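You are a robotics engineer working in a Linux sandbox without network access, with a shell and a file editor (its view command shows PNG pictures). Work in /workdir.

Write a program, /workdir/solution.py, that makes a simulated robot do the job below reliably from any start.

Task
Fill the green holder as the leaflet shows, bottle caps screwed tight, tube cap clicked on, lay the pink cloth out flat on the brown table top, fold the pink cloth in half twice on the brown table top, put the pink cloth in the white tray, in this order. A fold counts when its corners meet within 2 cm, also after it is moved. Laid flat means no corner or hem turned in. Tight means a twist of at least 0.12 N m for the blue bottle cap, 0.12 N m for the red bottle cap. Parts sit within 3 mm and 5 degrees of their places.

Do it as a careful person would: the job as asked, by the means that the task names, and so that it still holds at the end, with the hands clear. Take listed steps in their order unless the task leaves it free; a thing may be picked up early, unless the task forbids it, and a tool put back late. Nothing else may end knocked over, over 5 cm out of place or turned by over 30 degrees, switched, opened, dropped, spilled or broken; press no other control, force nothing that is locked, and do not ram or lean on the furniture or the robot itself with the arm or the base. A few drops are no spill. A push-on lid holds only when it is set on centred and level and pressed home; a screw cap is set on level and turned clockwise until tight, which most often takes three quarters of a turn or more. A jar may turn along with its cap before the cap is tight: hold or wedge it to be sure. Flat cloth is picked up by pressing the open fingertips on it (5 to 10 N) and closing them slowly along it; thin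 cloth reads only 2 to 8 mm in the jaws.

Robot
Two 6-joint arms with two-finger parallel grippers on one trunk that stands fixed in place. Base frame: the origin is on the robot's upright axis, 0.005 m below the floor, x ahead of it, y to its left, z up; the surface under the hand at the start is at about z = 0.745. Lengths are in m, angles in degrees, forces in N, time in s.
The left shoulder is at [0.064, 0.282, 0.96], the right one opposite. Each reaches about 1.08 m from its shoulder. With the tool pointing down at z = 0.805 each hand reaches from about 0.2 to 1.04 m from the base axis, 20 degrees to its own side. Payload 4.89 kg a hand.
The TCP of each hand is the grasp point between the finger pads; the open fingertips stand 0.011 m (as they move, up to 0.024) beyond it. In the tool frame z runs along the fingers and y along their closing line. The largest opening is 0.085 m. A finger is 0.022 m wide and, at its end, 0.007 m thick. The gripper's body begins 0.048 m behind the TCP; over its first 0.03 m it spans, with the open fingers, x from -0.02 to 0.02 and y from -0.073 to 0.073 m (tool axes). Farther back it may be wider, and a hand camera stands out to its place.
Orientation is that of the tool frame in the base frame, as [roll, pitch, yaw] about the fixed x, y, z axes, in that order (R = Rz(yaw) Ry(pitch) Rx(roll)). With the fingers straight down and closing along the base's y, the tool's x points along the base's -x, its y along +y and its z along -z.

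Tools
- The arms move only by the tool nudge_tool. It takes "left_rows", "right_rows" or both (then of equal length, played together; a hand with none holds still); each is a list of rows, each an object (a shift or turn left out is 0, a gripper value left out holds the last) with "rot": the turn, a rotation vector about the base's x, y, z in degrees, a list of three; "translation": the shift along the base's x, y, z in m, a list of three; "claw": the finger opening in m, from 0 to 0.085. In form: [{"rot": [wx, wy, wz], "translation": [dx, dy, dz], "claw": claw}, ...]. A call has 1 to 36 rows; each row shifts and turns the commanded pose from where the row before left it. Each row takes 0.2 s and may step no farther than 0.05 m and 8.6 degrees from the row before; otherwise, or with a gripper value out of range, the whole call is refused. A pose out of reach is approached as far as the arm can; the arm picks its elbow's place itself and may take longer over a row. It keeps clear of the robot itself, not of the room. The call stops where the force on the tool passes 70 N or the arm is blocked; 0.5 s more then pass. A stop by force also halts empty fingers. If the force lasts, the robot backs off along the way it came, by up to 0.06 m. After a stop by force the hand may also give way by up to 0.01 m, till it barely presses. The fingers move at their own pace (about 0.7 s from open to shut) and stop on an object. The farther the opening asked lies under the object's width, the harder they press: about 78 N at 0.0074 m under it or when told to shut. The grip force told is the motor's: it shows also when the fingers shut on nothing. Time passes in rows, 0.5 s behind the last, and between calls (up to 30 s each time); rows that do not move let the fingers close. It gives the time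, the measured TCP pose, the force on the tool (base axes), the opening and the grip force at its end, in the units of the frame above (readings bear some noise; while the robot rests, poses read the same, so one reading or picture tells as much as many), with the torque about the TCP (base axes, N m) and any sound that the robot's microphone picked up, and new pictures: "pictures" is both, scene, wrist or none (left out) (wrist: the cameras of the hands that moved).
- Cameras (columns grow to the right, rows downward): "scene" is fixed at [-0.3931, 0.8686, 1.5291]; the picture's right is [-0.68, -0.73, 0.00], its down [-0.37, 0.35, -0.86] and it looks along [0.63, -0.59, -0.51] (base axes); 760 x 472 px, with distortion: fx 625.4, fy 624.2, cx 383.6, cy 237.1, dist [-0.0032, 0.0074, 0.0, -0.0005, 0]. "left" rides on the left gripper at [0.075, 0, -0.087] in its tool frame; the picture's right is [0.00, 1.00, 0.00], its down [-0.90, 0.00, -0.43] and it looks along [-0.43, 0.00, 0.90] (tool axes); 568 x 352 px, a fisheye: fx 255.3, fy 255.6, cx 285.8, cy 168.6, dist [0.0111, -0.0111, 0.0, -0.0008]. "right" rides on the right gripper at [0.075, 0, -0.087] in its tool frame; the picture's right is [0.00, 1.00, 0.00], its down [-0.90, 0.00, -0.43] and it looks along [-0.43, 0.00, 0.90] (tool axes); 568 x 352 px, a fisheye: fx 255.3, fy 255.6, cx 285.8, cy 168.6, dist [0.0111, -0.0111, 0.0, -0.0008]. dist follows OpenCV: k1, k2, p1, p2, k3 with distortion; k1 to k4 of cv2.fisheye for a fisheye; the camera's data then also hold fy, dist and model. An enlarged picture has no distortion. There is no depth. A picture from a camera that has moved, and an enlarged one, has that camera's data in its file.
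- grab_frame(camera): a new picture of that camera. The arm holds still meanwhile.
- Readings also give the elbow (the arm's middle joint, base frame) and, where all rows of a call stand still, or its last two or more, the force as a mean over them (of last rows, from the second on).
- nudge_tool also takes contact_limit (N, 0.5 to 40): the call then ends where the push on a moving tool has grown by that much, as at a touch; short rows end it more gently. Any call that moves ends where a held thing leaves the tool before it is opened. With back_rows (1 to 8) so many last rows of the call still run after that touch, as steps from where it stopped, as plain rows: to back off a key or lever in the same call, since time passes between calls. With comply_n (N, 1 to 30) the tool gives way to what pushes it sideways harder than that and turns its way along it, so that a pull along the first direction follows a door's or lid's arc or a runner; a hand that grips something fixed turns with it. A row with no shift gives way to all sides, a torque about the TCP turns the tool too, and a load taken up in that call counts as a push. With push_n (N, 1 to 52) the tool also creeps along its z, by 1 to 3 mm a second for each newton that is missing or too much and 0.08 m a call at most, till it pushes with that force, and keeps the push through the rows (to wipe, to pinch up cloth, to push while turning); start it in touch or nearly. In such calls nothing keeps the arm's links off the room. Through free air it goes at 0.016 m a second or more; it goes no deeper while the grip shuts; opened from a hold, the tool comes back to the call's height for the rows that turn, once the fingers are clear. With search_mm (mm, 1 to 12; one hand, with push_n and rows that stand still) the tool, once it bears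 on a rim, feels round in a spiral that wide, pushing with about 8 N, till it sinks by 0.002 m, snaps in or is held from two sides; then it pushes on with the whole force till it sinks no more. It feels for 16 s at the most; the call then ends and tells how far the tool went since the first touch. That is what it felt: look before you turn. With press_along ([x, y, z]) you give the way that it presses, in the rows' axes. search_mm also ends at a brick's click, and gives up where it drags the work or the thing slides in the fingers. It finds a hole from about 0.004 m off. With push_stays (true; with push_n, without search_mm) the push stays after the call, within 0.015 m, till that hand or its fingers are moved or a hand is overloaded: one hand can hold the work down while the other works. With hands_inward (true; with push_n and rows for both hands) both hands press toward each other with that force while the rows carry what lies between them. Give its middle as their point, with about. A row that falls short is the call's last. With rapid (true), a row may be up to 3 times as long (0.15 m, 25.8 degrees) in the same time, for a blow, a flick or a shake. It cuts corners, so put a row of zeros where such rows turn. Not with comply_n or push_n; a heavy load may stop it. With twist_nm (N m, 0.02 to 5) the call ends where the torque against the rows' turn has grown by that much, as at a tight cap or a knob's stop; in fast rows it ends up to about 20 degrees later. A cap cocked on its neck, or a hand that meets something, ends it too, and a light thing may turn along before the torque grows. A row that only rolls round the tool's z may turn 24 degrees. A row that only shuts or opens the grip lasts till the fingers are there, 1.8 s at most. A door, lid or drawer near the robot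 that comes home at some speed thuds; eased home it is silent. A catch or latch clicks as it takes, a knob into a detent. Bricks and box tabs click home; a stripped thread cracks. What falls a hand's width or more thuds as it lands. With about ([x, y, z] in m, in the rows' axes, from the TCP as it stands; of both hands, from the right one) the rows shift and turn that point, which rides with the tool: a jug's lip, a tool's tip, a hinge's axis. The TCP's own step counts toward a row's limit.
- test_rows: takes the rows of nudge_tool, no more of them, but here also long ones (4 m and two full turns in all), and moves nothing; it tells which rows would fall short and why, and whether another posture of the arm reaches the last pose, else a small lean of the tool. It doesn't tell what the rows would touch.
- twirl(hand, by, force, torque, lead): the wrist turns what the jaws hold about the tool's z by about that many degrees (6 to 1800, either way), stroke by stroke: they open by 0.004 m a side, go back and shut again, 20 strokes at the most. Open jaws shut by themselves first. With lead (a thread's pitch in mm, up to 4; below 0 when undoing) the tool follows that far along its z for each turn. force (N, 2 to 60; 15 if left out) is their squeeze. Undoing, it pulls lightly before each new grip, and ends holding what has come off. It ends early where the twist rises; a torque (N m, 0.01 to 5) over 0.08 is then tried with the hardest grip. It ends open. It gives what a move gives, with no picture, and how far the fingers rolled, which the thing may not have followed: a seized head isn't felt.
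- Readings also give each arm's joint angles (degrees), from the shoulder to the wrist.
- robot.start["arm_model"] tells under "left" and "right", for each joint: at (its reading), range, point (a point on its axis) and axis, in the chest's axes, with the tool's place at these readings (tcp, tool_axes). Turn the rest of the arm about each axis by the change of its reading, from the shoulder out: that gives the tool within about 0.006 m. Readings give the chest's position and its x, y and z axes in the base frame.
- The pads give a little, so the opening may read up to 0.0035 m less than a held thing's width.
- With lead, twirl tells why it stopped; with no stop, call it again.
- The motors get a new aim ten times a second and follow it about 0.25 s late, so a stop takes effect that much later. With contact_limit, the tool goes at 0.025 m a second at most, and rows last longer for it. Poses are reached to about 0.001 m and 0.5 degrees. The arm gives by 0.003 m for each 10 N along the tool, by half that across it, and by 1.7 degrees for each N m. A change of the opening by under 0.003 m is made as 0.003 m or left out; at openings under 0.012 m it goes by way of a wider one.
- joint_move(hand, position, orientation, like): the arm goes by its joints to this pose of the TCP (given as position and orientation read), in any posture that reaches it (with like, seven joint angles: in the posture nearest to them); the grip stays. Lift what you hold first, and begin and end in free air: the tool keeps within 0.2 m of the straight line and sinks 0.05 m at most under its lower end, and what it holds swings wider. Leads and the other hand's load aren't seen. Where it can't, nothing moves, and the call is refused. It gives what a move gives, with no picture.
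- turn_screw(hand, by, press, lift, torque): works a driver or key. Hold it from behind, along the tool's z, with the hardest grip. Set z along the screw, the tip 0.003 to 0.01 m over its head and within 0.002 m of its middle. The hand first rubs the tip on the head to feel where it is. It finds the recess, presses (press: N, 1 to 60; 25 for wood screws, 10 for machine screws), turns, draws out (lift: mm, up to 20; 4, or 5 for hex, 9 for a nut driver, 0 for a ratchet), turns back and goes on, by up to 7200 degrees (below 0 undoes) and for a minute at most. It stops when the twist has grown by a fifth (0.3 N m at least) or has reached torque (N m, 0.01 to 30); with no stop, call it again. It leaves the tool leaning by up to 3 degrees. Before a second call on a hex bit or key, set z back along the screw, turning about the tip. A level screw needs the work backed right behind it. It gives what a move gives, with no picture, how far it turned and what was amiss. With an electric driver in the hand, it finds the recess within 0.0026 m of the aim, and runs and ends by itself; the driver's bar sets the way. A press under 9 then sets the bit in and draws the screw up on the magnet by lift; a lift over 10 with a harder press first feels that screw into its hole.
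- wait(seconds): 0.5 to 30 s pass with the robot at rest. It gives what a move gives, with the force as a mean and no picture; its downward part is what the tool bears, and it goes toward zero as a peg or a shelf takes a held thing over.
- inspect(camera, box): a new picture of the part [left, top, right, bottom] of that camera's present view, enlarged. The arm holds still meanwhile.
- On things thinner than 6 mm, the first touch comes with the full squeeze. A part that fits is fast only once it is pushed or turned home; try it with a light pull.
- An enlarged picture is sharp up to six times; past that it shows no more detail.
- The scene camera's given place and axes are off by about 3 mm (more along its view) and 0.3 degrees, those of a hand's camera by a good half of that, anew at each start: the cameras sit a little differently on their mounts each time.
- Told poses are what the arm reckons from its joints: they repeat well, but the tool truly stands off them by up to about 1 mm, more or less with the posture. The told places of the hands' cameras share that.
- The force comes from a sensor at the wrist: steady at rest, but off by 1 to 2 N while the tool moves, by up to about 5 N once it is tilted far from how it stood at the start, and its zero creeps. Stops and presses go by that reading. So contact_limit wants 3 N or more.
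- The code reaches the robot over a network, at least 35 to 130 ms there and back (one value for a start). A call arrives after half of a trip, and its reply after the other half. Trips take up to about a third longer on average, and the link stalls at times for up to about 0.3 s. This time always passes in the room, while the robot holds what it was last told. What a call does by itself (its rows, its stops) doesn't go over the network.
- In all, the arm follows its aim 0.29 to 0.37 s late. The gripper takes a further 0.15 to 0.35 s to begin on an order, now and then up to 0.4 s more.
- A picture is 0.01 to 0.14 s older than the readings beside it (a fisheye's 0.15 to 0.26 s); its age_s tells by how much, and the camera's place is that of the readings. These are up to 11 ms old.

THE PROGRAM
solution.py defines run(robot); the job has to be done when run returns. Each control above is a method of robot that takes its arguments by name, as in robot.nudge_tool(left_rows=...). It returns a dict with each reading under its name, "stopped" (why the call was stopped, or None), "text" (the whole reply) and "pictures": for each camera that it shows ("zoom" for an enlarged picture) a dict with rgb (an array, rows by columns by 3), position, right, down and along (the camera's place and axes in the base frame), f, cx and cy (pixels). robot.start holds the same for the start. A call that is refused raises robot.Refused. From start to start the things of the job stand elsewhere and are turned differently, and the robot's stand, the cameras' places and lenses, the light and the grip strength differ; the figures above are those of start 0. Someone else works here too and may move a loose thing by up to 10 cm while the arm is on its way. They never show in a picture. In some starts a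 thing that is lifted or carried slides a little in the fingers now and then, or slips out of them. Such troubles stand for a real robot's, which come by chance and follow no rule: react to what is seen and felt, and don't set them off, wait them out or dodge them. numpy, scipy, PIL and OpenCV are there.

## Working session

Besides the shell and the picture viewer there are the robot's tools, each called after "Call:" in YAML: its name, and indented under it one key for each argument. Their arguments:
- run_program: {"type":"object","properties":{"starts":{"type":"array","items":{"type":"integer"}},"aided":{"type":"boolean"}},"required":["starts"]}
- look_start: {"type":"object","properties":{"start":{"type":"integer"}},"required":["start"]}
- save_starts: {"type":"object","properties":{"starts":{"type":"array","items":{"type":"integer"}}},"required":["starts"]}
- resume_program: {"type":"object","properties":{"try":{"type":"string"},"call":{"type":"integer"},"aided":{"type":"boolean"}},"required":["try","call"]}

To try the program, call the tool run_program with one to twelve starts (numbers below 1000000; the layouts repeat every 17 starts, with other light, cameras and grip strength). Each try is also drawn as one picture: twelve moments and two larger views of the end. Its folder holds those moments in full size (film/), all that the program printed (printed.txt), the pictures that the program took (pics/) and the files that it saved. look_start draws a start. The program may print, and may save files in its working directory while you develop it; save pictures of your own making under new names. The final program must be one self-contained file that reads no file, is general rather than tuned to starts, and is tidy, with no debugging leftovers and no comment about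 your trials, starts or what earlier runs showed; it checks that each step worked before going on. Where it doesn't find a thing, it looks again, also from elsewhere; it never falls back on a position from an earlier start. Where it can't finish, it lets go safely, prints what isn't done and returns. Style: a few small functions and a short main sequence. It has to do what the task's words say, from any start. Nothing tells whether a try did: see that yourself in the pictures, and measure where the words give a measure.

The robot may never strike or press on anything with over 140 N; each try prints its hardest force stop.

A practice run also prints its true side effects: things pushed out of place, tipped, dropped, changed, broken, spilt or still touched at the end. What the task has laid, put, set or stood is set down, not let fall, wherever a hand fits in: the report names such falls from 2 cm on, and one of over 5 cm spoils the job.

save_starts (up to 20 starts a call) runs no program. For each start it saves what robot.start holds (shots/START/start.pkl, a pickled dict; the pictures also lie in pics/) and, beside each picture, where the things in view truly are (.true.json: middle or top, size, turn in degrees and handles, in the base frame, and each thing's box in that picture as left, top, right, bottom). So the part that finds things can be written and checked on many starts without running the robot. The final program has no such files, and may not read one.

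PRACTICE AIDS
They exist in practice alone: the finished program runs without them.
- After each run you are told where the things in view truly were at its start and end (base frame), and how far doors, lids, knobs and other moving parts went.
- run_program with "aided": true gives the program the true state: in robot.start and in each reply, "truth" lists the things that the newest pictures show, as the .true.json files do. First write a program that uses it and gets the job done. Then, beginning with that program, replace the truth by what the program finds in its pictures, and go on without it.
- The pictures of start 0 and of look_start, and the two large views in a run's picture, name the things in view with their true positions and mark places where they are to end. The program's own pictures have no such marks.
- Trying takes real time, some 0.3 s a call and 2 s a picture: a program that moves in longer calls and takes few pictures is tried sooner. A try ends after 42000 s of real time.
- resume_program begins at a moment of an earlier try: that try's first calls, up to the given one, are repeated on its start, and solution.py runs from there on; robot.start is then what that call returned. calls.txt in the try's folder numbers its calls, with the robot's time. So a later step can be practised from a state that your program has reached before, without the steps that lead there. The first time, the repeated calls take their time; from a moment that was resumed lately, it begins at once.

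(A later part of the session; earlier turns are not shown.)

```bash
cd /workdir; cat > truth.py <<'EOF'
import json
def things(s):
    th={}
    for c in ['scene','right','left']:
        for t in json.load(open(f'/workdir/shots/{s}/pics/000_{c}.true.json'))['things']:
            th.setdefault(t['name'],t)
    return th
EOF
python3 -c "
from truth import *
import numpy as np,pickle
np.set_printoptions(precision=3,suppress=True,linewidth=200)
for s in list(range(17))+[17, 18, 19, 34, 51, 1000, 5003, 77777, 123456, 999999]:
    th=things(s)
    tr=th['white tray'];a=np.radians(tr['yaw']+90);R=np.array([[np.cos(a),np.sin(a)],[-np.sin(a),np.cos(a)]])
    f=lambda p:R@(np.array(p[:2])-tr['centre'][:2])
    d=pickle.load(open(f'shots/{s}/start.pkl','rb'))
    print(s,s%17,'tray',tr['centre'],tr['yaw'],'tab',f(th['brown table top']['top']) if 'brown table top' in th else None,'cloth',f(th['pink cloth']['centre']),'leaf',(f(th['wiping kit leaflet']['centre']),th['wiping kit leaflet']['yaw']-tr['yaw']) if 'wiping kit leaflet' in th else None,'brush',th['yellow dusting brush']['yaw'],[t['tilt'] for t in th.values() if t.get('tilt')],np.array(d['left_position']),d['left_orientation'][2],np.array(d['right_position']))
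"; python3 -c "import mujoco; print(mujoco.__version__)"
```

```text
0 0 tray [0.644, -0.415, 0.755] -85.0 tab [0.149 0.33 ] cloth [0.056 0.296] leaf (array([0.34 , 0.572]), 13.0) brush 94.0 [90] [0.636 0.301 1.073] 180.0 [ 0.577 -0.185  1.066]
1 1 tray [0.773, -0.394, 0.755] -88.0 tab [0.15 0.33] cloth [0.069 0.335] leaf None brush 93.0 [90] [0.68  0.392 1.059] -180.0 [ 0.569 -0.213  1.087]
2 2 tray [0.676, -0.379, 0.755] -91.0 tab [0.151 0.329] cloth [0.013 0.313] leaf (array([0.309, 0.459]), 6.0) brush 119.0 [90] [0.547 0.308 1.026] -180.0 [ 0.649 -0.168  0.994]
3 3 tray [0.66, -0.364, 0.746] -85.0 tab [0.152 0.329] cloth [0.082 0.279] leaf (array([0.291, 0.508]), 1.0) brush 108.0 [90] [0.717 0.286 1.01 ] -180.0 [ 0.691 -0.214  0.998]
4 4 tray [0.732, -0.291, 0.75] -86.0 tab [0.149 0.33 ] cloth [0.144 0.306] leaf None brush 85.0 [90] [0.599 0.45  1.035] 180.0 [ 0.601 -0.065  0.991]
5 5 tray [0.662, -0.41, 0.759] -93.0 tab [0.148 0.331] cloth [0.096 0.364] leaf (array([0.285, 0.502]), 7.0) brush 83.0 [90] [0.623 0.26  1.025] 180.0 [ 0.529 -0.185  1.036]
6 6 tray [0.62, -0.369, 0.752] -96.0 tab [0.151 0.329] cloth [0.141 0.298] leaf None brush 97.0 [90] [0.604 0.404 1.082] -180.0 [ 0.545 -0.132  1.071]
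7 7 tray [0.678, -0.416, 0.747] -89.0 tab [0.152 0.328] cloth [0.057 0.326] leaf None brush 90.0 [90] [0.514 0.221 1.086] 180.0 [ 0.532 -0.175  1.016]
8 8 tray [0.822, -0.358, 0.743] -87.0 tab None cloth [0.063 0.274] leaf None brush 110.0 [90] [0.593 0.387 1.011] 180.0 [ 0.655 -0.266  1.063]
9 9 tray [0.628, -0.446, 0.75] -95.0 tab [0.15  0.329] cloth [0.021 0.305] leaf None brush 83.0 [90] [0.582 0.28  1.076] -180.0 [ 0.605 -0.237  1.07 ]
10 10 tray [0.607, -0.403, 0.747] -93.0 tab [0.15 0.33] cloth [0.037 0.268] leaf (array([0.28 , 0.521]), 1.0) brush 90.0 [90] [0.687 0.325 1.072] 179.9 [ 0.565 -0.211  1.071]
11 11 tray [0.614, -0.415, 0.74] -92.0 tab [0.151 0.329] cloth [0.102 0.339] leaf (array([0.266, 0.67 ]), 5.0) brush 91.0 [90] [0.698 0.28  1.003] -179.9 [ 0.701 -0.269  0.992]
12 12 tray [0.754, -0.385, 0.757] -87.0 tab [0.151 0.331] cloth [0.05  0.322] leaf None brush 75.0 [90] [0.622 0.289 1.   ] 180.0 [ 0.533 -0.171  1.059]
13 13 tray [0.661, -0.429, 0.759] -90.0 tab [0.152 0.329] cloth [0.096 0.333] leaf None brush 97.0 [90] [0.56 0.31 1.05] -179.9 [ 0.521 -0.206  1.06 ]
14 14 tray [0.743, -0.321, 0.756] -84.0 tab [0.15 0.33] cloth [0.045 0.326] leaf None brush 107.0 [90] [0.683 0.406 1.043] -180.0 [ 0.555 -0.079  1.075]
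15 15 tray [0.633, -0.339, 0.752] -94.0 tab [0.147 0.331] cloth [0.023 0.27 ] leaf None brush 81.0 [90] [0.59  0.315 0.989] 180.0 [ 0.555 -0.081  1.093]
16 16 tray [0.778, -0.353, 0.759] -88.0 tab [0.149 0.33 ] cloth [0.108 0.305] leaf None brush 66.0 [90] [0.552 0.412 1.079] 180.0 [ 0.589 -0.163  1.084]
17 0 tray [0.644, -0.415, 0.755] -85.0 tab [0.149 0.33 ] cloth [0.056 0.296] leaf (array([0.34 , 0.572]), 13.0) brush 94.0 [90] [0.684 0.29  1.066] -179.9 [ 0.554 -0.227  1.077]
18 1 tray [0.773, -0.394, 0.755] -88.0 tab [0.15 0.33] cloth [0.069 0.335] leaf (array([0.296, 0.629]), -14.0) brush 93.0 [90] [0.689 0.41  1.031] -179.9 [ 0.629 -0.179  1.003]
19 2 tray [0.676, -0.379, 0.755] -91.0 tab [0.151 0.329] cloth [0.013 0.313] leaf None brush 119.0 [90] [0.547 0.248 1.03 ] 180.0 [ 0.526 -0.191  1.038]
34 0 tray [0.644, -0.415, 0.755] -85.0 tab [0.149 0.33 ] cloth [0.056 0.296] leaf (array([0.34 , 0.572]), 13.0) brush 94.0 [90] [0.56  0.267 1.064] 180.0 [ 0.625 -0.282  1.006]
51 0 tray [0.644, -0.415, 0.755] -85.0 tab [0.149 0.33 ] cloth [0.056 0.296] leaf (array([0.339, 0.573]), 13.0) brush 94.0 [90] [0.603 0.243 1.003] 179.9 [ 0.633 -0.197  1.058]
1000 14 tray [0.743, -0.321, 0.756] -84.0 tab [0.15 0.33] cloth [0.045 0.326] leaf None brush 107.0 [90] [0.492 0.337 1.069] 179.8 [ 0.555 -0.081  0.992]
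5003 5 tray [0.662, -0.41, 0.759] -93.0 tab [0.148 0.331] cloth [0.096 0.364] leaf None brush 83.0 [90] [0.642 0.285 1.08 ] -180.0 [ 0.544 -0.136  1.077]
77777 2 tray [0.676, -0.379, 0.755] -91.0 tab [0.151 0.329] cloth [0.013 0.313] leaf None brush 119.0 [90] [0.541 0.313 1.026] 180.0 [ 0.724 -0.309  0.999]
123456 2 tray [0.676, -0.379, 0.755] -91.0 tab [0.151 0.329] cloth [0.013 0.313] leaf None brush 119.0 [90] [0.579 0.333 1.001] -180.0 [ 0.695 -0.293  1.016]
999999 8 tray [0.821, -0.358, 0.743] -87.0 tab [0.15  0.331] cloth [0.064 0.273] leaf None brush 110.0 [90] [0.516 0.218 1.049] 180.0 [ 0.627 -0.152  1.022]
3.10.0
```

```bash
mkdir -p /workdir/src /workdir/exp; cd /workdir; cat > exp/lib0.py <<'EOF'
import numpy as np, pickle, cv2
from scipy.spatial.transform import Rotation as Rot
np.set_printoptions(precision=4,suppress=True,linewidth=200)
DOWN=Rot.from_euler('xyz',[180,0,180],degrees=True)
def Rz(a): return Rot.from_euler('z',a,degrees=True)
def Ry(a): return Rot.from_euler('y',a,degrees=True)
def Rx(a): return Rot.from_euler('x',a,degrees=True)
def looking(cam_pos,along,right):
    """tool pose that puts the hand camera at cam_pos looking along"""
    a=np.array(along,float);a/=np.linalg.norm(a)
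    r=np.array(right,float);r-=a*(r@a);r/=np.linalg.norm(r)
    C=np.c_[r,np.cross(a,r),a]
    M=np.c_[[0,1,0],[-0.9026,0,-0.4305],[-0.4305,0,0.9026]]
    R=Rot.from_matrix(C@M.T)
    return np.array(cam_pos)-R.apply([0.075,0,-0.087]),R
class Rig:
    def __init__(s,robot): s.robot=robot; s.r=robot.start; s.n=0
    def call(s,name,**kw):
        s.r=getattr(s.robot,name)(**kw); s.n+=1
        return s.r
    def pose(s,h): return np.array(s.r[h+'_position']), Rot.from_euler('xyz',s.r[h+'_orientation'],degrees=True)
    def p(s,h): return s.pose(h)[0]
    def truth(s,name):
        for t in s.r.get('truth',[]):
            if t['name']==name: return t
    def go(s,step=0.04,turn=8,claws={},hold=0,**kw):
        tg={h:kw.pop(h) for h in ('left','right') if h in kw}
        D={};n=1
        for h,t in tg.items():
            p0,R0=s.pose(h)
            p,R=t if isinstance(t,tuple) else (t,None)
            d=np.array(p)-p0
            w=np.zeros(3) if R is None else (R*R0.inv()).as_rotvec(degrees=True)
            D[h]=d,w
            n=int(max(n,np.ceil(np.linalg.norm(d)/step),np.ceil(np.linalg.norm(w)/turn)))
        rows={h:[dict(translation=list(d/n),rot=list(w/n)) for i in range(n)]+[{} for i in range(hold)] for h,(d,w) in D.items()}
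        for h,c in claws.items(): rows[h][0]['claw']=c
        n+=hold
        for i in range(0,n,36):
            r=s.call('nudge_tool',**{h+'_rows':v[i:i+36] for h,v in rows.items()},**kw)
            if r['stopped']: print('stopped',s.n,r['stopped']); break
        return r
    def claw(s,h,w,n=1,**kw):
        w0=s.r[h+'_gripper_width']
        return s.call('nudge_tool',**{h+'_rows':[dict(claw=float(min(0.085,w0+(w-w0)*(i+1)/n))) for i in range(n)]},**kw)
    def show(s,h,tag=''):
        r=s.r
        print(s.n,tag,h,'t',r['time'],np.array(r[h+'_position']),r[h+'_orientation'],'F',r[h+'_wrist_force'],'T',r[h+'_wrist_torque'],'w',r[h+'_gripper_width'],'g',r[h+'_grip_force'],r['stopped'], [l for l in r['text'].split('\n') if not l.startswith(('left_','right_','chest','time'))])
    def zoom(s,h,box=(100,0,470,230)):
        return s.call('inspect',camera=h,box=list(box))['pictures']['zoom']
    def cloth(s):
        t=s.truth('pink cloth')
        if t: print('   cloth',t['own_corners'],t['lies_open'],t['top_z'])
        return t
EOF
cat > exp/e1.py <<'EOF'
def run(robot):
    g=Rig(robot)
    c=g.cloth(); cc=np.array(c['centre']); z0=0.745
    k=np.array(c['own_corners'][2])
    g.go(left=([0.55,0.35,1.05],DOWN),right=looking([cc[0]-0.03,cc[1],1.08],[0.1,0,-1],[0,1,0]),pictures='wrist')
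    g.zoom('right',(150,20,420,230))
    g.zoom('right',(200,120,320,240))
    d=cc[:2]-k[:2]; d/=np.linalg.norm(d)
    # fingers close across the diagonal
    yaw=np.degrees(np.arctan2(-d[1],-d[0]))
    R=Rz(yaw)*DOWN
    p=np.r_[k[:2]+d*0.02,z0+0.06]
    g.go(right=(p,R),claws={'right':0.04},pictures='wrist'); g.show('right')
    g.go(right=p-[0,0,0.03]); g.show('right')
    g.go(right=p-[0,0,0.06],contact_limit=4,step=0.004); g.show('right','touch')
    g.zoom('right',(180,120,390,330))
    g.claw('right',0.0,n=8,push_n=7); g.show('right','pinch')
    g.zoom('right',(180,120,390,330))
    g.go(right=g.p('right')+[0,0,0.05],pictures='both'); g.show('right');g.cloth()
    g.go(right=([0.68,-0.08,1.0],DOWN),pictures='both'); g.show('right');g.cloth()
    g.go(right=([0.68,-0.08,1.22],DOWN),left=looking([0.55,0.35,1.1],[0.3,-1,-0.2],[-1,0,0]) if 0 else ([0.55,0.35,1.05],DOWN),pictures='both'); g.show('right');g.cloth()
    g.call('wait',seconds=2)
    g.call('grab_frame',camera='scene'); g.cloth()
EOF
cat exp/lib0.py exp/e1.py > solution.py
```

```text
(no output)
```

Call:
run_program:
  starts: [7]
  aided: true

```text
start 7: the program crashed; ended at 2 s after 3 calls; force stops 0; side effects: none; picture: runs/004_start7/film.png
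truly, at the start (base frame, m): cleaner dropper bottle middle [0.802, 0.005, 0.777], turned 20.0 degrees; anti-static dropper bottle middle [0.735, 0.086, 0.777], turned -100.0 degrees; yellow dusting brush middle [0.544, 0.223, 0.744], turned 90.0 degrees; purple swab tube middle [0.691, 0.259, 0.773], turned 140.0 degrees; orange dust blower middle [0.704, 0.453, 0.783], turned 63.0 degrees; teal polishing block middle [0.553, 0.08, 0.763], turned 152.0 degrees; blue bottle cap middle [0.569, 0.339, 0.748], turned 88.0 degrees; red bottle cap middle [0.616, 0.304, 0.748], turned 95.0 degrees; white tube cap middle [0.708, 0.137, 0.745], turned 24.0 degrees; pink cloth middle [0.729, -0.089, 0.755], its own corners [[0.739, -0.032, 0.738], [0.792, -0.121, 0.742], [0.794, -0.203, 0.738], [0.667, -0.07, 0.738]], 30% lying open; brown table top top [0.824, -0.085, 0.737], turned -89.0 degrees; tray top [0.678, -0.416, 0.741], turned -89.0 degrees; white tray middle [0.678, -0.416, 0.747], turned -89.0 degrees
truly, at the end (base frame, m): cleaner dropper bottle middle [0.802, 0.005, 0.777], turned 20.0 degrees; anti-static dropper bottle middle [0.735, 0.086, 0.777], turned -100.0 degrees; yellow dusting brush middle [0.544, 0.223, 0.744], turned 90.0 degrees; purple swab tube middle [0.691, 0.259, 0.773], turned 140.0 degrees; orange dust blower middle [0.704, 0.453, 0.783], turned 63.0 degrees; teal polishing block middle [0.553, 0.08, 0.763], turned 152.0 degrees; blue bottle cap middle [0.569, 0.339, 0.748], turned 88.0 degrees; red bottle cap middle [0.616, 0.304, 0.748], turned 95.0 degrees; white tube cap middle [0.708, 0.137, 0.745], turned 24.0 degrees; pink cloth middle [0.729, -0.089, 0.755], its own corners [[0.739, -0.032, 0.738], [0.792, -0.121, 0.742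], [0.794, -0.203, 0.738], [0.667, -0.07, 0.738]], 30% lying open; brown table top top [0.824, -0.085, 0.737], turned -89.0 degrees; tray top [0.678, -0.416, 0.741], turned -89.0 degrees; wiping kit leaflet middle [1.048, 0.05, 0.87], turned -92.0 degrees; white tray middle [0.678, -0.416, 0.747], turned -89.0 degrees
   cloth [[0.739, -0.032, 0.738], [0.792, -0.121, 0.742], [0.794, -0.203, 0.738], [0.667, -0.07, 0.738]] 0.3 0.789
Traceback (most recent call last):
  File "solution.py", line 67, in run
    g.go(right=(p,R),claws={'right':0.04},pictures='wrist'); g.show('right')
    ~~~~^^^^^^^^^^^^^^^^^^^^^^^^^^^^^^^^^^^^^^^^^^^^^^^^^^^
  File "solution.py", line 30, in go
    p0,R0=s.pose(h)
          ~~~~~~^^^
  File "solution.py", line 21, in pose
    def pose(s,h): return np.array(s.r[h+'_position']), Rot.from_euler('xyz',s.r[h+'_orientation'],degrees=True)
                                   ~~~^^^^^^^^^^^^^^^
KeyError: 'right_position'
```

```bash
cd /workdir; ls runs; cat runs/003*/printed.txt; ls runs/003*/pics | grep png
```

```text
002_start2
004_start7cat: 'runs/003*/printed.txt': No such file or directory
ls: cannot access 'runs/003*/pics': No such file or directory
```

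```bash
cd /workdir; sed -i 's/s.r=getattr(s.robot,name)(\*\*kw); s.n+=1/s.r={**s.r,**getattr(s.robot,name)(**kw)}; s.n+=1/' exp/lib0.py; sed -i 's/z0=0.745/z0=0.737/' exp/e1.py; cat exp/lib0.py exp/e1.py > solution.py
cat > mont.py <<'EOF'
import sys,glob
from PIL import Image, ImageDraw
# mont.py out cols width files...
out,cols,w=sys.argv[1],int(sys.argv[2]),int(sys.argv[3]); fs=sys.argv[4:]
ims=[Image.open(f).convert('RGB') for f in fs]
ims=[i.resize((w,round(i.height*w/i.width)),Image.LANCZOS) for i in ims]
rows=[ims[i:i+cols] for i in range(0,len(ims),cols)]
H=sum(max(i.height for i in r) for r in rows)
im=Image.new('RGB',(cols*w,H));y=0;k=0
for r in rows:
    for j,i in enumerate(r):
        im.paste(i,(j*w,y)); ImageDraw.Draw(im).text((j*w+3,y+3),fs[k].split('/')[-1],fill=(255,255,0));k+=1
    y+=max(i.height for i in r)
im.save(out)
EOF
```

```text
(no output)
```

Call:
run_program:
  starts: [7]
  aided: true

```text
start 7: the program ran to its end; ended at 25 s after 14 calls; force stops 0; side effects: wk cloth is still touched; picture: runs/005_start7/film.png
truly, at the start (base frame, m): cleaner dropper bottle middle [0.802, 0.005, 0.777], turned 20.0 degrees; anti-static dropper bottle middle [0.735, 0.086, 0.777], turned -100.0 degrees; yellow dusting brush middle [0.544, 0.223, 0.744], turned 90.0 degrees; purple swab tube middle [0.691, 0.259, 0.773], turned 140.0 degrees; orange dust blower middle [0.704, 0.453, 0.783], turned 63.0 degrees; teal polishing block middle [0.553, 0.08, 0.763], turned 152.0 degrees; blue bottle cap middle [0.569, 0.339, 0.748], turned 88.0 degrees; red bottle cap middle [0.616, 0.304, 0.748], turned 95.0 degrees; white tube cap middle [0.708, 0.137, 0.745], turned 24.0 degrees; pink cloth middle [0.729, -0.089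, 0.755], its own corners [[0.739, -0.032, 0.738], [0.792, -0.121, 0.742], [0.794, -0.203, 0.738], [0.667, -0.07, 0.738]], 30% lying open; brown table top top [0.824, -0.085, 0.737], turned -89.0 degrees; tray top [0.678, -0.416, 0.741], turned -89.0 degrees; white tray middle [0.678, -0.416, 0.747], turned -89.0 degrees
truly, at the end (base frame, m): cleaner dropper bottle middle [0.802, 0.005, 0.777], turned 20.0 degrees; anti-static dropper bottle middle [0.735, 0.086, 0.777], turned -100.0 degrees; yellow dusting brush middle [0.544, 0.223, 0.744], turned 90.0 degrees; purple swab tube middle [0.691, 0.259, 0.773], turned 140.0 degrees; orange dust blower middle [0.704, 0.453, 0.783], turned 63.0 degrees; teal polishing block middle [0.553, 0.08, 0.763], turned 152.0 degrees; blue bottle cap middle [0.569, 0.339, 0.748], turned 88.0 degrees; red bottle cap middle [0.616, 0.304, 0.748], turned 95.0 degrees; white tube cap middle [0.708, 0.137, 0.745], turned 24.0 degrees; pink cloth middle [0.665, -0.077, 0.995], its own corners [[0.677, -0.026, 0.811], [0.702, -0.029, 0.935], [0.696, -0.08, 1.204], [0.699, -0.102, 0.925]], 12% lying open; brown table top top [0.824, -0.085, 0.737], turned -89.0 degrees; tray top [0.678, -0.416, 0.741], turned -89.0 degrees
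   cloth [[0.739, -0.032, 0.738], [0.792, -0.121, 0.742], [0.794, -0.203, 0.738], [0.667, -0.07, 0.738]] 0.3 0.789
4  right t 4.7 [ 0.7839 -0.1863  0.797 ] [179.8, -0.1, 119.6] F [0.0, 0.1, 0.6] T [-0.01, 0.01, 0.0] w 0.0399 g 0.1 None ["right joints allow a turn about the tool's z of: [100.0, -240.0]"]
5  right t 5.7 [ 0.7836 -0.1852  0.767 ] [179.7, -0.1, 119.6] F [-0.1, -0.2, 0.4] T [0.03, -0.01, 0.01] w 0.0399 g 0.1 None ["right joints allow a turn about the tool's z of: [100.0, -240.0]"]
stopped 6 stopped in row 4 (right hand): the force on the tool changed by as much as was asked; the commanded pose now lies on the row's line, as far along as the tool got
6 touch right t 7.2 [ 0.7843 -0.1861  0.7611] [179.8, -0.1, 119.6] F [-0.5, -0.1, 1.9] T [-0.01, -0.04, 0.01] w 0.0399 g 0.0 stopped in row 4 (right hand): the force on the tool changed by as much as was asked; the commanded pose now lies on the row's line, as far along as the tool got ["right joints allow a turn about the tool's z of: [100.0, -240.0]", "stopped in row 4 (right hand): the force on the tool changed by as much as was asked; the commanded pose now lies on the row's line, as far along as the tool got"]
8 pinch right t 15.9 [ 0.7841 -0.1863  0.763 ] [179.9, 0.1, 119.7] F [-0.8, -2.2, 6.3] T [-0.02, 0.09, 0.02] w 0.008 g 24.1 None ["right joints allow a turn about the tool's z of: [100.0, -240.0]"]
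10  right t 17.9 [ 0.784  -0.1859  0.8098] [180.0, 0.0, 119.7] F [-0.1, -0.2, -0.1] T [0.03, -0.03, 0.02] w 0.002 g 46.5 None ["right joints allow a turn about the tool's z of: [100.0, -240.0]"]
   cloth [[0.739, -0.032, 0.738], [0.791, -0.127, 0.741], [0.792, -0.2, 0.794], [0.644, -0.06, 0.738]] 0.29 0.794
11  right t 20.3 [ 0.6793 -0.0804  1.0003] [180.0, 0.0, 179.9] F [0.3, 0.0, -0.1] T [0.02, 0.05, -0.04] w 0.002 g 46.7 None ["right joints allow a turn about the tool's z of: [150.0, -190.0]"]
   cloth [[0.739, -0.031, 0.738], [0.774, -0.149, 0.741], [0.695, -0.081, 0.985], [0.633, -0.075, 0.738]] 0.22 0.985
12  right t 22.3 [ 0.68   -0.0801  1.2193] [180.0, 0.0, 179.8] F [0.0, -0.1, -0.6] T [0.02, 0.0, -0.04] w 0.002 g 46.1 None ["left joints allow a turn about the tool's z of: [160.0, -180.0]", "right joints allow a turn about the tool's z of: [150.0, -190.0]"]
   cloth [[0.62, -0.06, 0.809], [0.641, -0.04, 0.937], [0.696, -0.08, 1.204], [0.7, -0.076, 0.927]] 0.11 1.204
   cloth [[0.678, -0.026, 0.811], [0.7, -0.028, 0.935], [0.696, -0.08, 1.204], [0.699, -0.101, 0.925]] 0.12 1.204
```

```bash
cd /workdir; cd runs/005_start7; ls pics | grep png | tr '\n' ' '; python3 ../../mont.py ../../v/a.png 3 560 $(ls pics/*zoom.png) $(ls pics/*right.png | tail -4) $(ls pics/*scene.png | tail -4)
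```

```text
000_left.png 000_right.png 000_scene.png 001_left.png 001_right.png 002_zoom.png 003_zoom.png 004_right.png 008_zoom.png 011_zoom.png 012_right.png 012_scene.png 013_right.png 013_scene.png 014_left.png 014_right.png 014_scene.png 016_scene.png 
```

View /workdir/v/a.png

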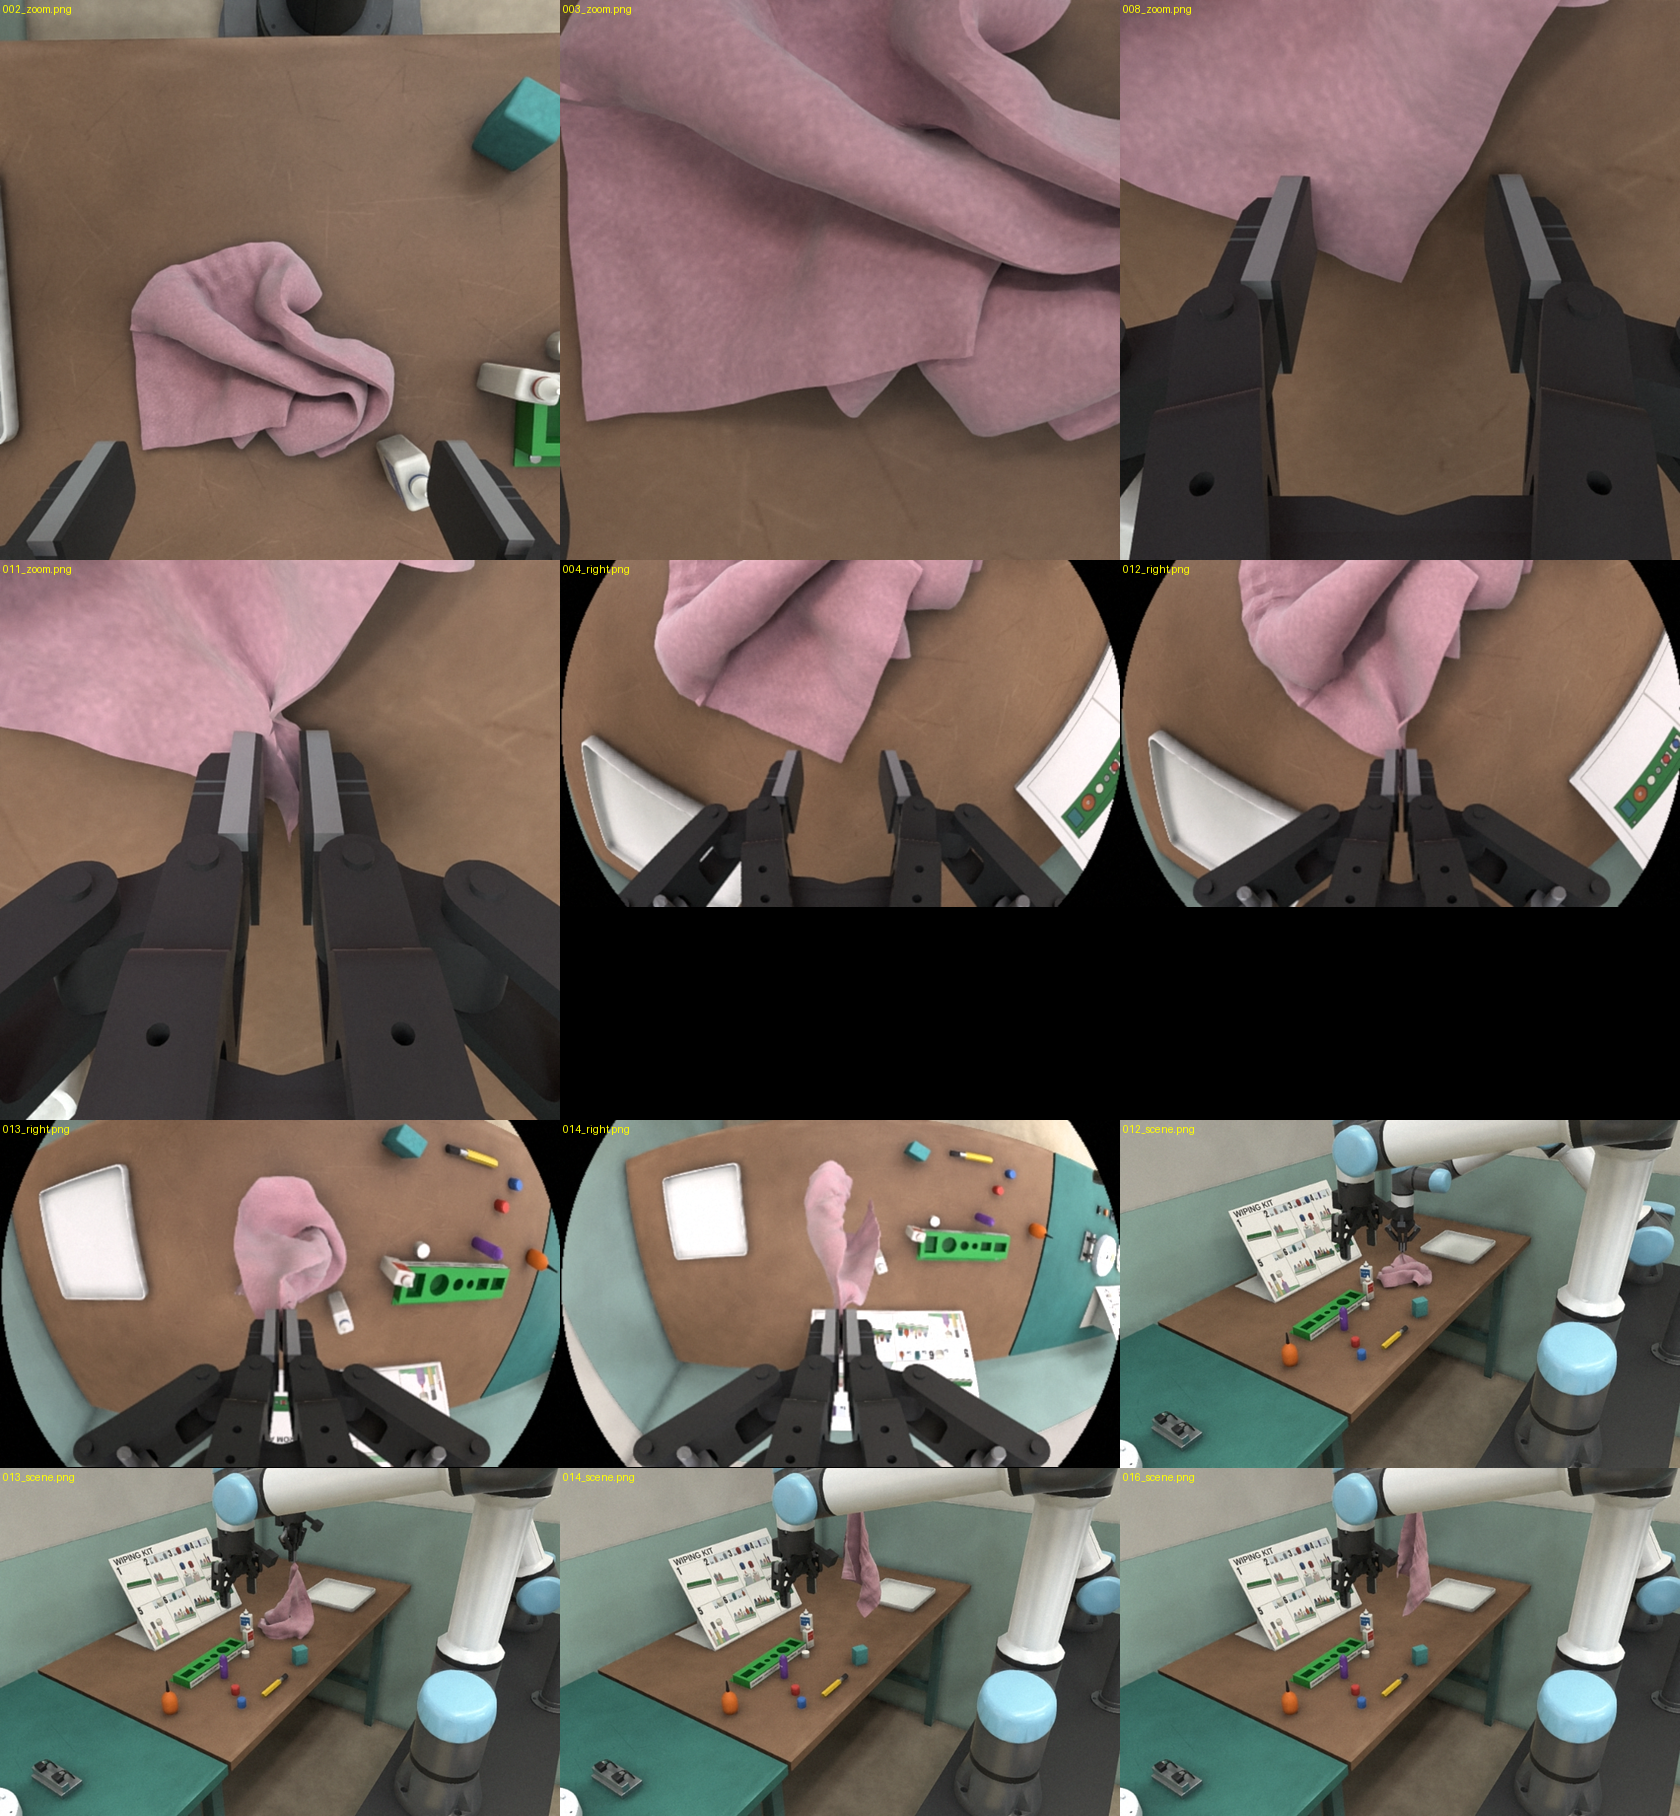

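```bash
cd /workdir; cat >> exp/lib0.py <<'EOF'
def table_frame(g):
    for cam in ('right','left','scene'):
        t=g.truth('white tray')
        if t: break
        g.call('grab_frame',camera=cam)
    a=t['yaw']+90; z0=t['foot_top_z'][0]
    o=np.r_[t['centre'][:2],z0]+Rz(a).apply([0.15,0.33,0])
    return (lambda x,y,z=0: o+Rz(a).apply([x,y,z])),a,z0
def path(g,claws={},**kw):
    """kw left/right: list of (p,R) one per row"""
    tg={h:kw.pop(h) for h in ('left','right') if h in kw}
    rows={}
    for h,l in tg.items():
        p0,R0=g.pose(h); rows[h]=[]
        for p,R in l:
            rows[h].append(dict(translation=list(p-p0),rot=list((R*R0.inv()).as_rotvec(degrees=True)))); p0,R0=p,R
    n=len(l)
    for i in range(0,n,36):
        r=g.call('nudge_tool',**{h+'_rows':v[i:i+36] for h,v in rows.items()},**kw)
        if r['stopped']: print('stopped',g.n,r['stopped']); break
def turn_to(g,h,p,yaw,**kw):
    # yaw in [-175,175] about DOWN, never through 180
    p0,R0=g.pose(h); y0=(R0*DOWN.inv()).as_euler('xyz',degrees=True)[2]
    n=int(max(1,np.ceil(np.linalg.norm(p-p0)/0.04),np.ceil(abs(yaw-y0)/8)))
    path(g,**{h:[(p0+(p-p0)*(i+1)/n,Rz(y0+(yaw-y0)*(i+1)/n)*DOWN) for i in range(n)]},**kw)
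def pinch(g,h,p,yaw,z0,w=0.04):
    turn_to(g,h,np.r_[p[:2],z0+0.10],yaw)
    g.go(**{h:np.r_[p[:2],z0+0.029]},claws={h:w})
    g.go(**{h:np.r_[p[:2],z0+0.015]},contact_limit=4,step=0.004)
    g.claw(h,0.0,n=3,push_n=7); g.show(h,'pinch')
EOF
cat > exp/e2.py <<'EOF'
import time
def run(robot):
    t0=time.time()
    g=Rig(robot)
    T,a,z0=table_frame(g)
    c=g.cloth(); cc=np.array(c['centre'])
    k=np.array(c['own_corners'][2])
    d=cc[:2]-k[:2]; d/=np.linalg.norm(d)
    yaw=np.degrees(np.arctan2(-d[1],-d[0]))
    g.go(right=(T(-0.2,-0.45,0.35),DOWN),left=(T(-0.2,0.2,0.3),DOWN))
    pinch(g,'left',k[:2]+d*0.02,yaw,z0)
    g.go(left=g.p('left')+[0,0,0.03],hold=2)
    print('wall',time.time()-t0)
    for yw in (90,-90,0,90):
        turn_to(g,'left',T(-0.2,-0.05,0.45),yw+a)
        g.go(left=T(-0.2,-0.17,0.42),hold=6,pictures='wrist'); g.cloth()
        R=g.pose('left')[1]
        path(g,left=[(T(-0.2,-0.17+0.44*s,0.42-0.37*min(1,s*1.1)),R) for s in np.linspace(0,1,20)[1:]])
        g.go(right=looking(T(-0.25,-0.15,0.36),[0.1,0.25,-1],[0,1,0]))
        g.zoom('right',(150,40,420,250)); g.cloth()
        g.go(right=(T(-0.2,-0.45,0.35),DOWN))
        print('wall',time.time()-t0,g.r['time'])
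EOF
cat exp/lib0.py exp/e2.py > solution.py
```

```text
(no output)
```

Call:
run_program:
  starts: [6,13,5,8]
  aided: true

```text
start 6: the program ran to its end; ended at 76 s after 30 calls; force stops 0; side effects: none; picture: runs/006_start6/film.png
truly, at the start (base frame, m): cleaner dropper bottle middle [0.67, 0.203, 0.782], turned 97.0 degrees; anti-static dropper bottle middle [0.816, 0.439, 0.782], turned -89.0 degrees; yellow dusting brush middle [0.547, 0.352, 0.749], turned 97.0 degrees; purple swab tube middle [0.564, 0.139, 0.778], turned 50.0 degrees; orange dust blower middle [0.686, 0.34, 0.788], turned -91.0 degrees; teal polishing block middle [0.764, 0.09, 0.768], turned 157.0 degrees; blue bottle cap middle [0.662, 0.407, 0.753], turned 69.0 degrees; red bottle cap middle [0.668, 0.279, 0.753], turned 72.0 degrees; white tube cap middle [0.581, 0.185, 0.75], turned 121.0 degrees; pink cloth middle [0.791, -0.087, 0.758], its own corners [[0.814, -0.033, 0.742], [0.85, -0.124, 0.742], [0.829, -0.207, 0.742], [0.733, -0.062, 0.744]], 29% lying open; brown table top top [0.805, -0.058, 0.742], turned -96.0 degrees; tray top [0.62, -0.369, 0.746], turned -96.0 degrees; white tray middle [0.62, -0.369, 0.752], turned -96.0 degrees
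truly, at the end (base frame, m): cleaner dropper bottle middle [0.67, 0.203, 0.782], turned 97.0 degrees; anti-static dropper bottle middle [0.816, 0.439, 0.782], turned -89.0 degrees; yellow dusting brush middle [0.547, 0.352, 0.749], turned 97.0 degrees; purple swab tube middle [0.564, 0.139, 0.778], turned 50.0 degrees; orange dust blower middle [0.686, 0.34, 0.788], turned -91.0 degrees; teal polishing block middle [0.764, 0.09, 0.768], turned 157.0 degrees; blue bottle cap middle [0.662, 0.407, 0.753], turned 69.0 degrees; red bottle cap middle [0.668, 0.279, 0.753], turned 72.0 degrees; white tube cap middle [0.581, 0.185, 0.75], turned 121.0 degrees; pink cloth middle [0.791, -0.087, 0.758], its own corners [[0.814, -0.033, 0.742], [0.85, -0.124, 0.742], [0.829, -0.207, 0.742], [0.733, -0.062, 0.744]], 29% lying open; brown table top top [0.805, -0.058, 0.742], turned -96.0 degrees; tray top [0.62, -0.369, 0.746], turned -96.0 degrees; wiping kit leaflet middle [0.976, 0.233, 0.874], turned -87.0 degrees; white tray middle [0.62, -0.369, 0.752], turned -96.0 degrees
   cloth [[0.814, -0.033, 0.742], [0.85, -0.124, 0.742], [0.829, -0.207, 0.742], [0.733, -0.062, 0.744]] 0.29 0.791
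5 pinch left t 10.5 [ 0.7914 -0.1363  0.8497] [179.9, 0.9, 119.7] F [-0.7, 0.1, 0.5] T [-0.02, -0.1, 0.02] w 0.0 g 69.9 None ["left joints allow a turn about the tool's z of: [140.0, -200.0]"]
wall 7.794205904006958
   cloth [[0.814, -0.033, 0.742], [0.85, -0.124, 0.742], [0.829, -0.207, 0.742], [0.733, -0.062, 0.744]] 0.29 0.791
   cloth [[0.814, -0.033, 0.742], [0.85, -0.124, 0.742], [0.829, -0.207, 0.742], [0.733, -0.062, 0.744]] 0.29 0.791
wall 21.998754501342773 27.4
   cloth [[0.814, -0.033, 0.742], [0.85, -0.124, 0.742], [0.829, -0.207, 0.742], [0.733, -0.062, 0.744]] 0.29 0.791
   cloth [[0.814, -0.033, 0.742], [0.85, -0.124, 0.742], [0.829, -0.207, 0.742], [0.733, -0.062, 0.744]] 0.29 0.791
wall 36.67112731933594 44.0
   cloth [[0.814, -0.033, 0.742], [0.85, -0.124, 0.742], [0.829, -0.207, 0.742], [0.733, -0.062, 0.744]] 0.29 0.791
   cloth [[0.814, -0.033, 0.742], [0.85, -0.124, 0.742], [0.829, -0.207, 0.742], [0.733, -0.062, 0.744]] 0.29 0.791
wall 49.12245488166809 58.7
   cloth [[0.814, -0.033, 0.742], [0.85, -0.124, 0.742], [0.829, -0.207, 0.742], [0.733, -0.062, 0.744]] 0.29 0.791
   cloth [[0.814, -0.033, 0.742], [0.85, -0.124, 0.742], [0.829, -0.207, 0.742], [0.733, -0.062, 0.744]] 0.29 0.791
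wall 63.98682641983032 75.6

start 13: the program crashed; ended at 15 s after 9 calls; force stops 0; side effects: none; picture: runs/006_start13/film.png
truly, at the start (base frame, m): cleaner dropper bottle middle [0.604, 0.261, 0.789], turned -149.0 degrees; anti-static dropper bottle middle [0.672, 0.325, 0.789], turned -177.0 degrees; yellow dusting brush middle [0.598, 0.366, 0.756], turned 97.0 degrees; purple swab tube middle [0.551, 0.219, 0.785], turned 72.0 degrees; orange dust blower middle [0.752, 0.045, 0.795], turned 166.0 degrees; teal polishing block middle [0.63, 0.173, 0.775], turned 75.0 degrees; blue bottle cap middle [0.599, 0.01, 0.76], turned -170.0 degrees; red bottle cap middle [0.693, 0.416, 0.76], turned -81.0 degrees; white tube cap middle [0.687, 0.188, 0.757], turned -20.0 degrees; pink cloth middle [0.757, -0.096, 0.766], its own corners [[0.779, -0.035, 0.75], [0.811, -0.138, 0.753], [0.783, -0.221, 0.75], [0.697, -0.072, 0.75]], 27% lying open; brown table top top [0.813, -0.1, 0.749], turned -90.0 degrees; tray top [0.661, -0.429, 0.753], turned -90.0 degrees; white tray middle [0.661, -0.429, 0.759], turned -90.0 degrees
truly, at the end (base frame, m): cleaner dropper bottle middle [0.604, 0.261, 0.789], turned -149.0 degrees; anti-static dropper bottle middle [0.672, 0.325, 0.789], turned -177.0 degrees; yellow dusting brush middle [0.598, 0.366, 0.756], turned 97.0 degrees; purple swab tube middle [0.551, 0.219, 0.785], turned 72.0 degrees; orange dust blower middle [0.752, 0.045, 0.795], turned 166.0 degrees; teal polishing block middle [0.63, 0.173, 0.775], turned 75.0 degrees; blue bottle cap middle [0.599, 0.01, 0.76], turned -170.0 degrees; red bottle cap middle [0.693, 0.416, 0.76], turned -81.0 degrees; white tube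 cap middle [0.687, 0.188, 0.757], turned -20.0 degrees; pink cloth middle [0.757, -0.096, 0.766], its own corners [[0.779, -0.035, 0.75], [0.811, -0.138, 0.753], [0.783, -0.221, 0.75], [0.697, -0.072, 0.75]], 27% lying open; brown table top top [0.813, -0.1, 0.749], turned -90.0 degrees; tray top [0.661, -0.429, 0.753], turned -90.0 degrees; white tray middle [0.661, -0.429, 0.759], turned -90.0 degrees; wiping kit leaflet middle [0.98, -0.019, 0.881], turned -74.0 degrees
   cloth [[0.779, -0.035, 0.75], [0.811, -0.138, 0.753], [0.783, -0.221, 0.75], [0.697, -0.072, 0.75]] 0.27 0.803
5 pinch left t 11.2 [ 0.7629 -0.1754  0.8331] [179.7, 0.6, 110.1] F [0.1, 0.0, 0.0] T [-0.01, 0.0, 0.02] w 0.0 g 42.5 None ["left joints allow a turn about the tool's z of: [130.0, -210.0]"]
wall 8.842474460601807
   cloth [[0.779, -0.035, 0.75], [0.811, -0.138, 0.753], [0.783, -0.221, 0.75], [0.697, -0.072, 0.75]] 0.27 0.803
Traceback (most recent call last):
  File "solution.py", line 102, in run
    path(g,left=[(T(-0.2,-0.17+0.44*s,0.42-0.37*min(1,s*1.1)),R) for s in np.linspace(0,1,20)[1:]])
    ~~~~^^^^^^^^^^^^^^^^^^^^^^^^^^^^^^^^^^^^^^^^^^^^^^^^^^^^^^^^^^^^^^^^^^^^^^^^^^^^^^^^^^^^^^^^^^^
  File "solution.py", line 73, in path
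    r=g.call('nudge_tool',**{h+'_rows':v[i:i+36] for h,v in rows.items()},**kw)
  File "solution.py", line 19, in call
    s.r={**s.r,**getattr(s.robot,name)(**kw)}; s.n+=1
                 ~~~~~~~~~~~~~~~~~~~~~^^^^^^
Refused: row 1 steps farther than a row can; nothing moved

start 5: the program crashed; ended at 15 s after 9 calls; force stops 0; side effects: none; picture: runs/006_start5/film.png
truly, at the start (base frame, m): cleaner dropper bottle middle [0.627, 0.224, 0.79], turned -103.0 degrees; anti-static dropper bottle middle [0.814, 0.061, 0.79], turned 144.0 degrees; yellow dusting brush middle [0.683, 0.193, 0.756], turned 83.0 degrees; purple swab tube middle [0.636, 0.083, 0.785], turned -5.0 degrees; orange dust blower middle [0.741, 0.437, 0.795], turned -173.0 degrees; teal polishing block middle [0.536, 0.228, 0.775], turned 164.0 degrees; blue bottle cap middle [0.587, 0.334, 0.761], turned 125.0 degrees; red bottle cap middle [0.704, 0.309, 0.761], turned 167.0 degrees; white tube cap middle [0.5, 0.098, 0.757], turned -20.0 degrees; pink cloth middle [0.777, -0.052, 0.767], its own corners [[0.792, 0.008, 0.75], [0.838, -0.08, 0.757], [0.817, -0.175, 0.75], [0.727, -0.027, 0.766]], 28% lying open; brown table top top [0.827, -0.087, 0.75], turned -93.0 degrees; tray top [0.662, -0.41, 0.753], turned -93.0 degrees; white tray middle [0.662, -0.41, 0.759], turned -93.0 degrees; wiping kit leaflet middle [0.973, 0.076, 0.882], turned -86.0 degrees
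truly, at the end (base frame, m): cleaner dropper bottle middle [0.627, 0.224, 0.79], turned -103.0 degrees; anti-static dropper bottle middle [0.814, 0.061, 0.79], turned 144.0 degrees; yellow dusting brush middle [0.683, 0.193, 0.756], turned 83.0 degrees; purple swab tube middle [0.636, 0.083, 0.785], turned -5.0 degrees; orange dust blower middle [0.741, 0.437, 0.795], turned -173.0 degrees; teal polishing block middle [0.536, 0.228, 0.775], turned 164.0 degrees; blue bottle cap middle [0.587, 0.334, 0.761], turned 125.0 degrees; red bottle cap middle [0.704, 0.309, 0.761], turned 167.0 degrees; white tube cap middle [0.5, 0.098, 0.757], turned -20.0 degrees; pink cloth middle [0.777, -0.052, 0.767], its own corners [[0.792, 0.008, 0.75], [0.838, -0.08, 0.757], [0.817, -0.175, 0.75], [0.727, -0.027, 0.766]], 28% lying open; brown table top top [0.827, -0.087, 0.75], turned -93.0 degrees; tray top [0.662, -0.41, 0.753], turned -93.0 degrees; white tray middle [0.662, -0.41, 0.759], turned -93.0 degrees; wiping kit leaflet middle [0.973, 0.076, 0.882], turned -86.0 degrees
   cloth [[0.792, 0.008, 0.75], [0.838, -0.08, 0.757], [0.817, -0.175, 0.75], [0.727, -0.027, 0.766]] 0.28 0.8
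5 pinch left t 11.3 [ 0.7976 -0.1363  0.8194] [179.8, 0.8, 115.3] F [0.0, -0.1, 0.0] T [0.01, 0.0, 0.01] w 0.0 g 51.5 None ["left joints allow a turn about the tool's z of: [130.0, -210.0]"]
wall 8.681784629821777
   cloth [[0.792, 0.008, 0.75], [0.838, -0.08, 0.757], [0.817, -0.175, 0.75], [0.727, -0.027, 0.766]] 0.28 0.8
Traceback (most recent call last):
  File "solution.py", line 102, in run
    path(g,left=[(T(-0.2,-0.17+0.44*s,0.42-0.37*min(1,s*1.1)),R) for s in np.linspace(0,1,20)[1:]])
    ~~~~^^^^^^^^^^^^^^^^^^^^^^^^^^^^^^^^^^^^^^^^^^^^^^^^^^^^^^^^^^^^^^^^^^^^^^^^^^^^^^^^^^^^^^^^^^^
  File "solution.py", line 73, in path
    r=g.call('nudge_tool',**{h+'_rows':v[i:i+36] for h,v in rows.items()},**kw)
  File "solution.py", line 19, in call
    s.r={**s.r,**getattr(s.robot,name)(**kw)}; s.n+=1
                 ~~~~~~~~~~~~~~~~~~~~~^^^^^^
Refused: row 1 steps farther than a row can; nothing moved

start 8: the program crashed; ended at 15 s after 10 calls; force stops 0; side effects: none; picture: runs/006_start8/film.png
truly, at the start (base frame, m): cleaner dropper bottle middle [0.732, 0.073, 0.774], turned -70.0 degrees; anti-static dropper bottle middle [0.767, 0.514, 0.774], turned -53.0 degrees; yellow dusting brush middle [0.629, 0.345, 0.74], turned 110.0 degrees; purple swab tube middle [0.772, 0.32, 0.769], turned 56.0 degrees; orange dust blower middle [0.867, 0.063, 0.779], turned -68.0 degrees; teal polishing block middle [0.673, 0.159, 0.759], turned 173.0 degrees; blue bottle cap middle [0.818, 0.45, 0.745], turned -14.0 degrees; red bottle cap middle [0.72, 0.384, 0.745], turned -108.0 degrees; white tube cap middle [0.751, 0.208, 0.741], turned 5.0 degrees; pink cloth middle [0.871, -0.081, 0.751], its own corners [[0.851, -0.015, 0.734],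 [0.938, -0.081, 0.738], [0.973, -0.178, 0.734], [0.787, -0.093, 0.734]], 32% lying open; tray top [0.822, -0.358, 0.737], turned -87.0 degrees; white tray middle [0.822, -0.358, 0.743], turned -87.0 degrees
truly, at the end (base frame, m): cleaner dropper bottle middle [0.732, 0.073, 0.774], turned -70.0 degrees; anti-static dropper bottle middle [0.767, 0.514, 0.774], turned -53.0 degrees; yellow dusting brush middle [0.629, 0.345, 0.74], turned 110.0 degrees; purple swab tube middle [0.772, 0.32, 0.769], turned 56.0 degrees; orange dust blower middle [0.867, 0.063, 0.779], turned -68.0 degrees; teal polishing block middle [0.673, 0.159, 0.759], turned 173.0 degrees; blue bottle cap middle [0.818, 0.45, 0.745], turned -14.0 degrees; red bottle cap middle [0.72, 0.384, 0.745], turned -108.0 degrees; white tube cap middle [0.751, 0.208, 0.741], turned 5.0 degrees; pink cloth middle [0.871, -0.081, 0.751], its own corners [[0.851, -0.015, 0.734], [0.938, -0.081, 0.738], [0.973, -0.178, 0.734], [0.787, -0.093, 0.734]], 32% lying open; brown table top top [0.953, -0.02, 0.733], turned -87.0 degrees; tray top [0.822, -0.358, 0.737], turned -87.0 degrees; wiping kit leaflet middle [1.095, 0.164, 0.866], turned -75.0 degrees; white tray middle [0.822, -0.358, 0.743], turned -87.0 degrees
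   cloth [[0.851, -0.015, 0.734], [0.938, -0.081, 0.738], [0.973, -0.178, 0.734], [0.787, -0.093, 0.734]] 0.32 0.787
6 pinch left t 12.4 [ 0.8575 -0.0127  0.9093] [-179.9, 0.8, 157.6] F [-0.2, -0.1, 0.4] T [0.04, -0.05, 0.0] w 0.0 g 70.1 None ["left joints allow a turn about the tool's z of: [170.0, -170.0]"]
wall 8.917042016983032
   cloth [[0.851, -0.015, 0.734], [0.938, -0.081, 0.738], [0.973, -0.178, 0.734], [0.787, -0.093, 0.734]] 0.32 0.787
Traceback (most recent call last):
  File "solution.py", line 102, in run
    path(g,left=[(T(-0.2,-0.17+0.44*s,0.42-0.37*min(1,s*1.1)),R) for s in np.linspace(0,1,20)[1:]])
    ~~~~^^^^^^^^^^^^^^^^^^^^^^^^^^^^^^^^^^^^^^^^^^^^^^^^^^^^^^^^^^^^^^^^^^^^^^^^^^^^^^^^^^^^^^^^^^^
  File "solution.py", line 73, in path
    r=g.call('nudge_tool',**{h+'_rows':v[i:i+36] for h,v in rows.items()},**kw)
  File "solution.py", line 19, in call
    s.r={**s.r,**getattr(s.robot,name)(**kw)}; s.n+=1
                 ~~~~~~~~~~~~~~~~~~~~~^^^^^^
Refused: row 1 steps farther than a row can; nothing moved
```

```bash
cd /workdir; ls runs
```

```text
002_start2
004_start7
005_start7
006_start13
006_start5
006_start6
006_start8
```

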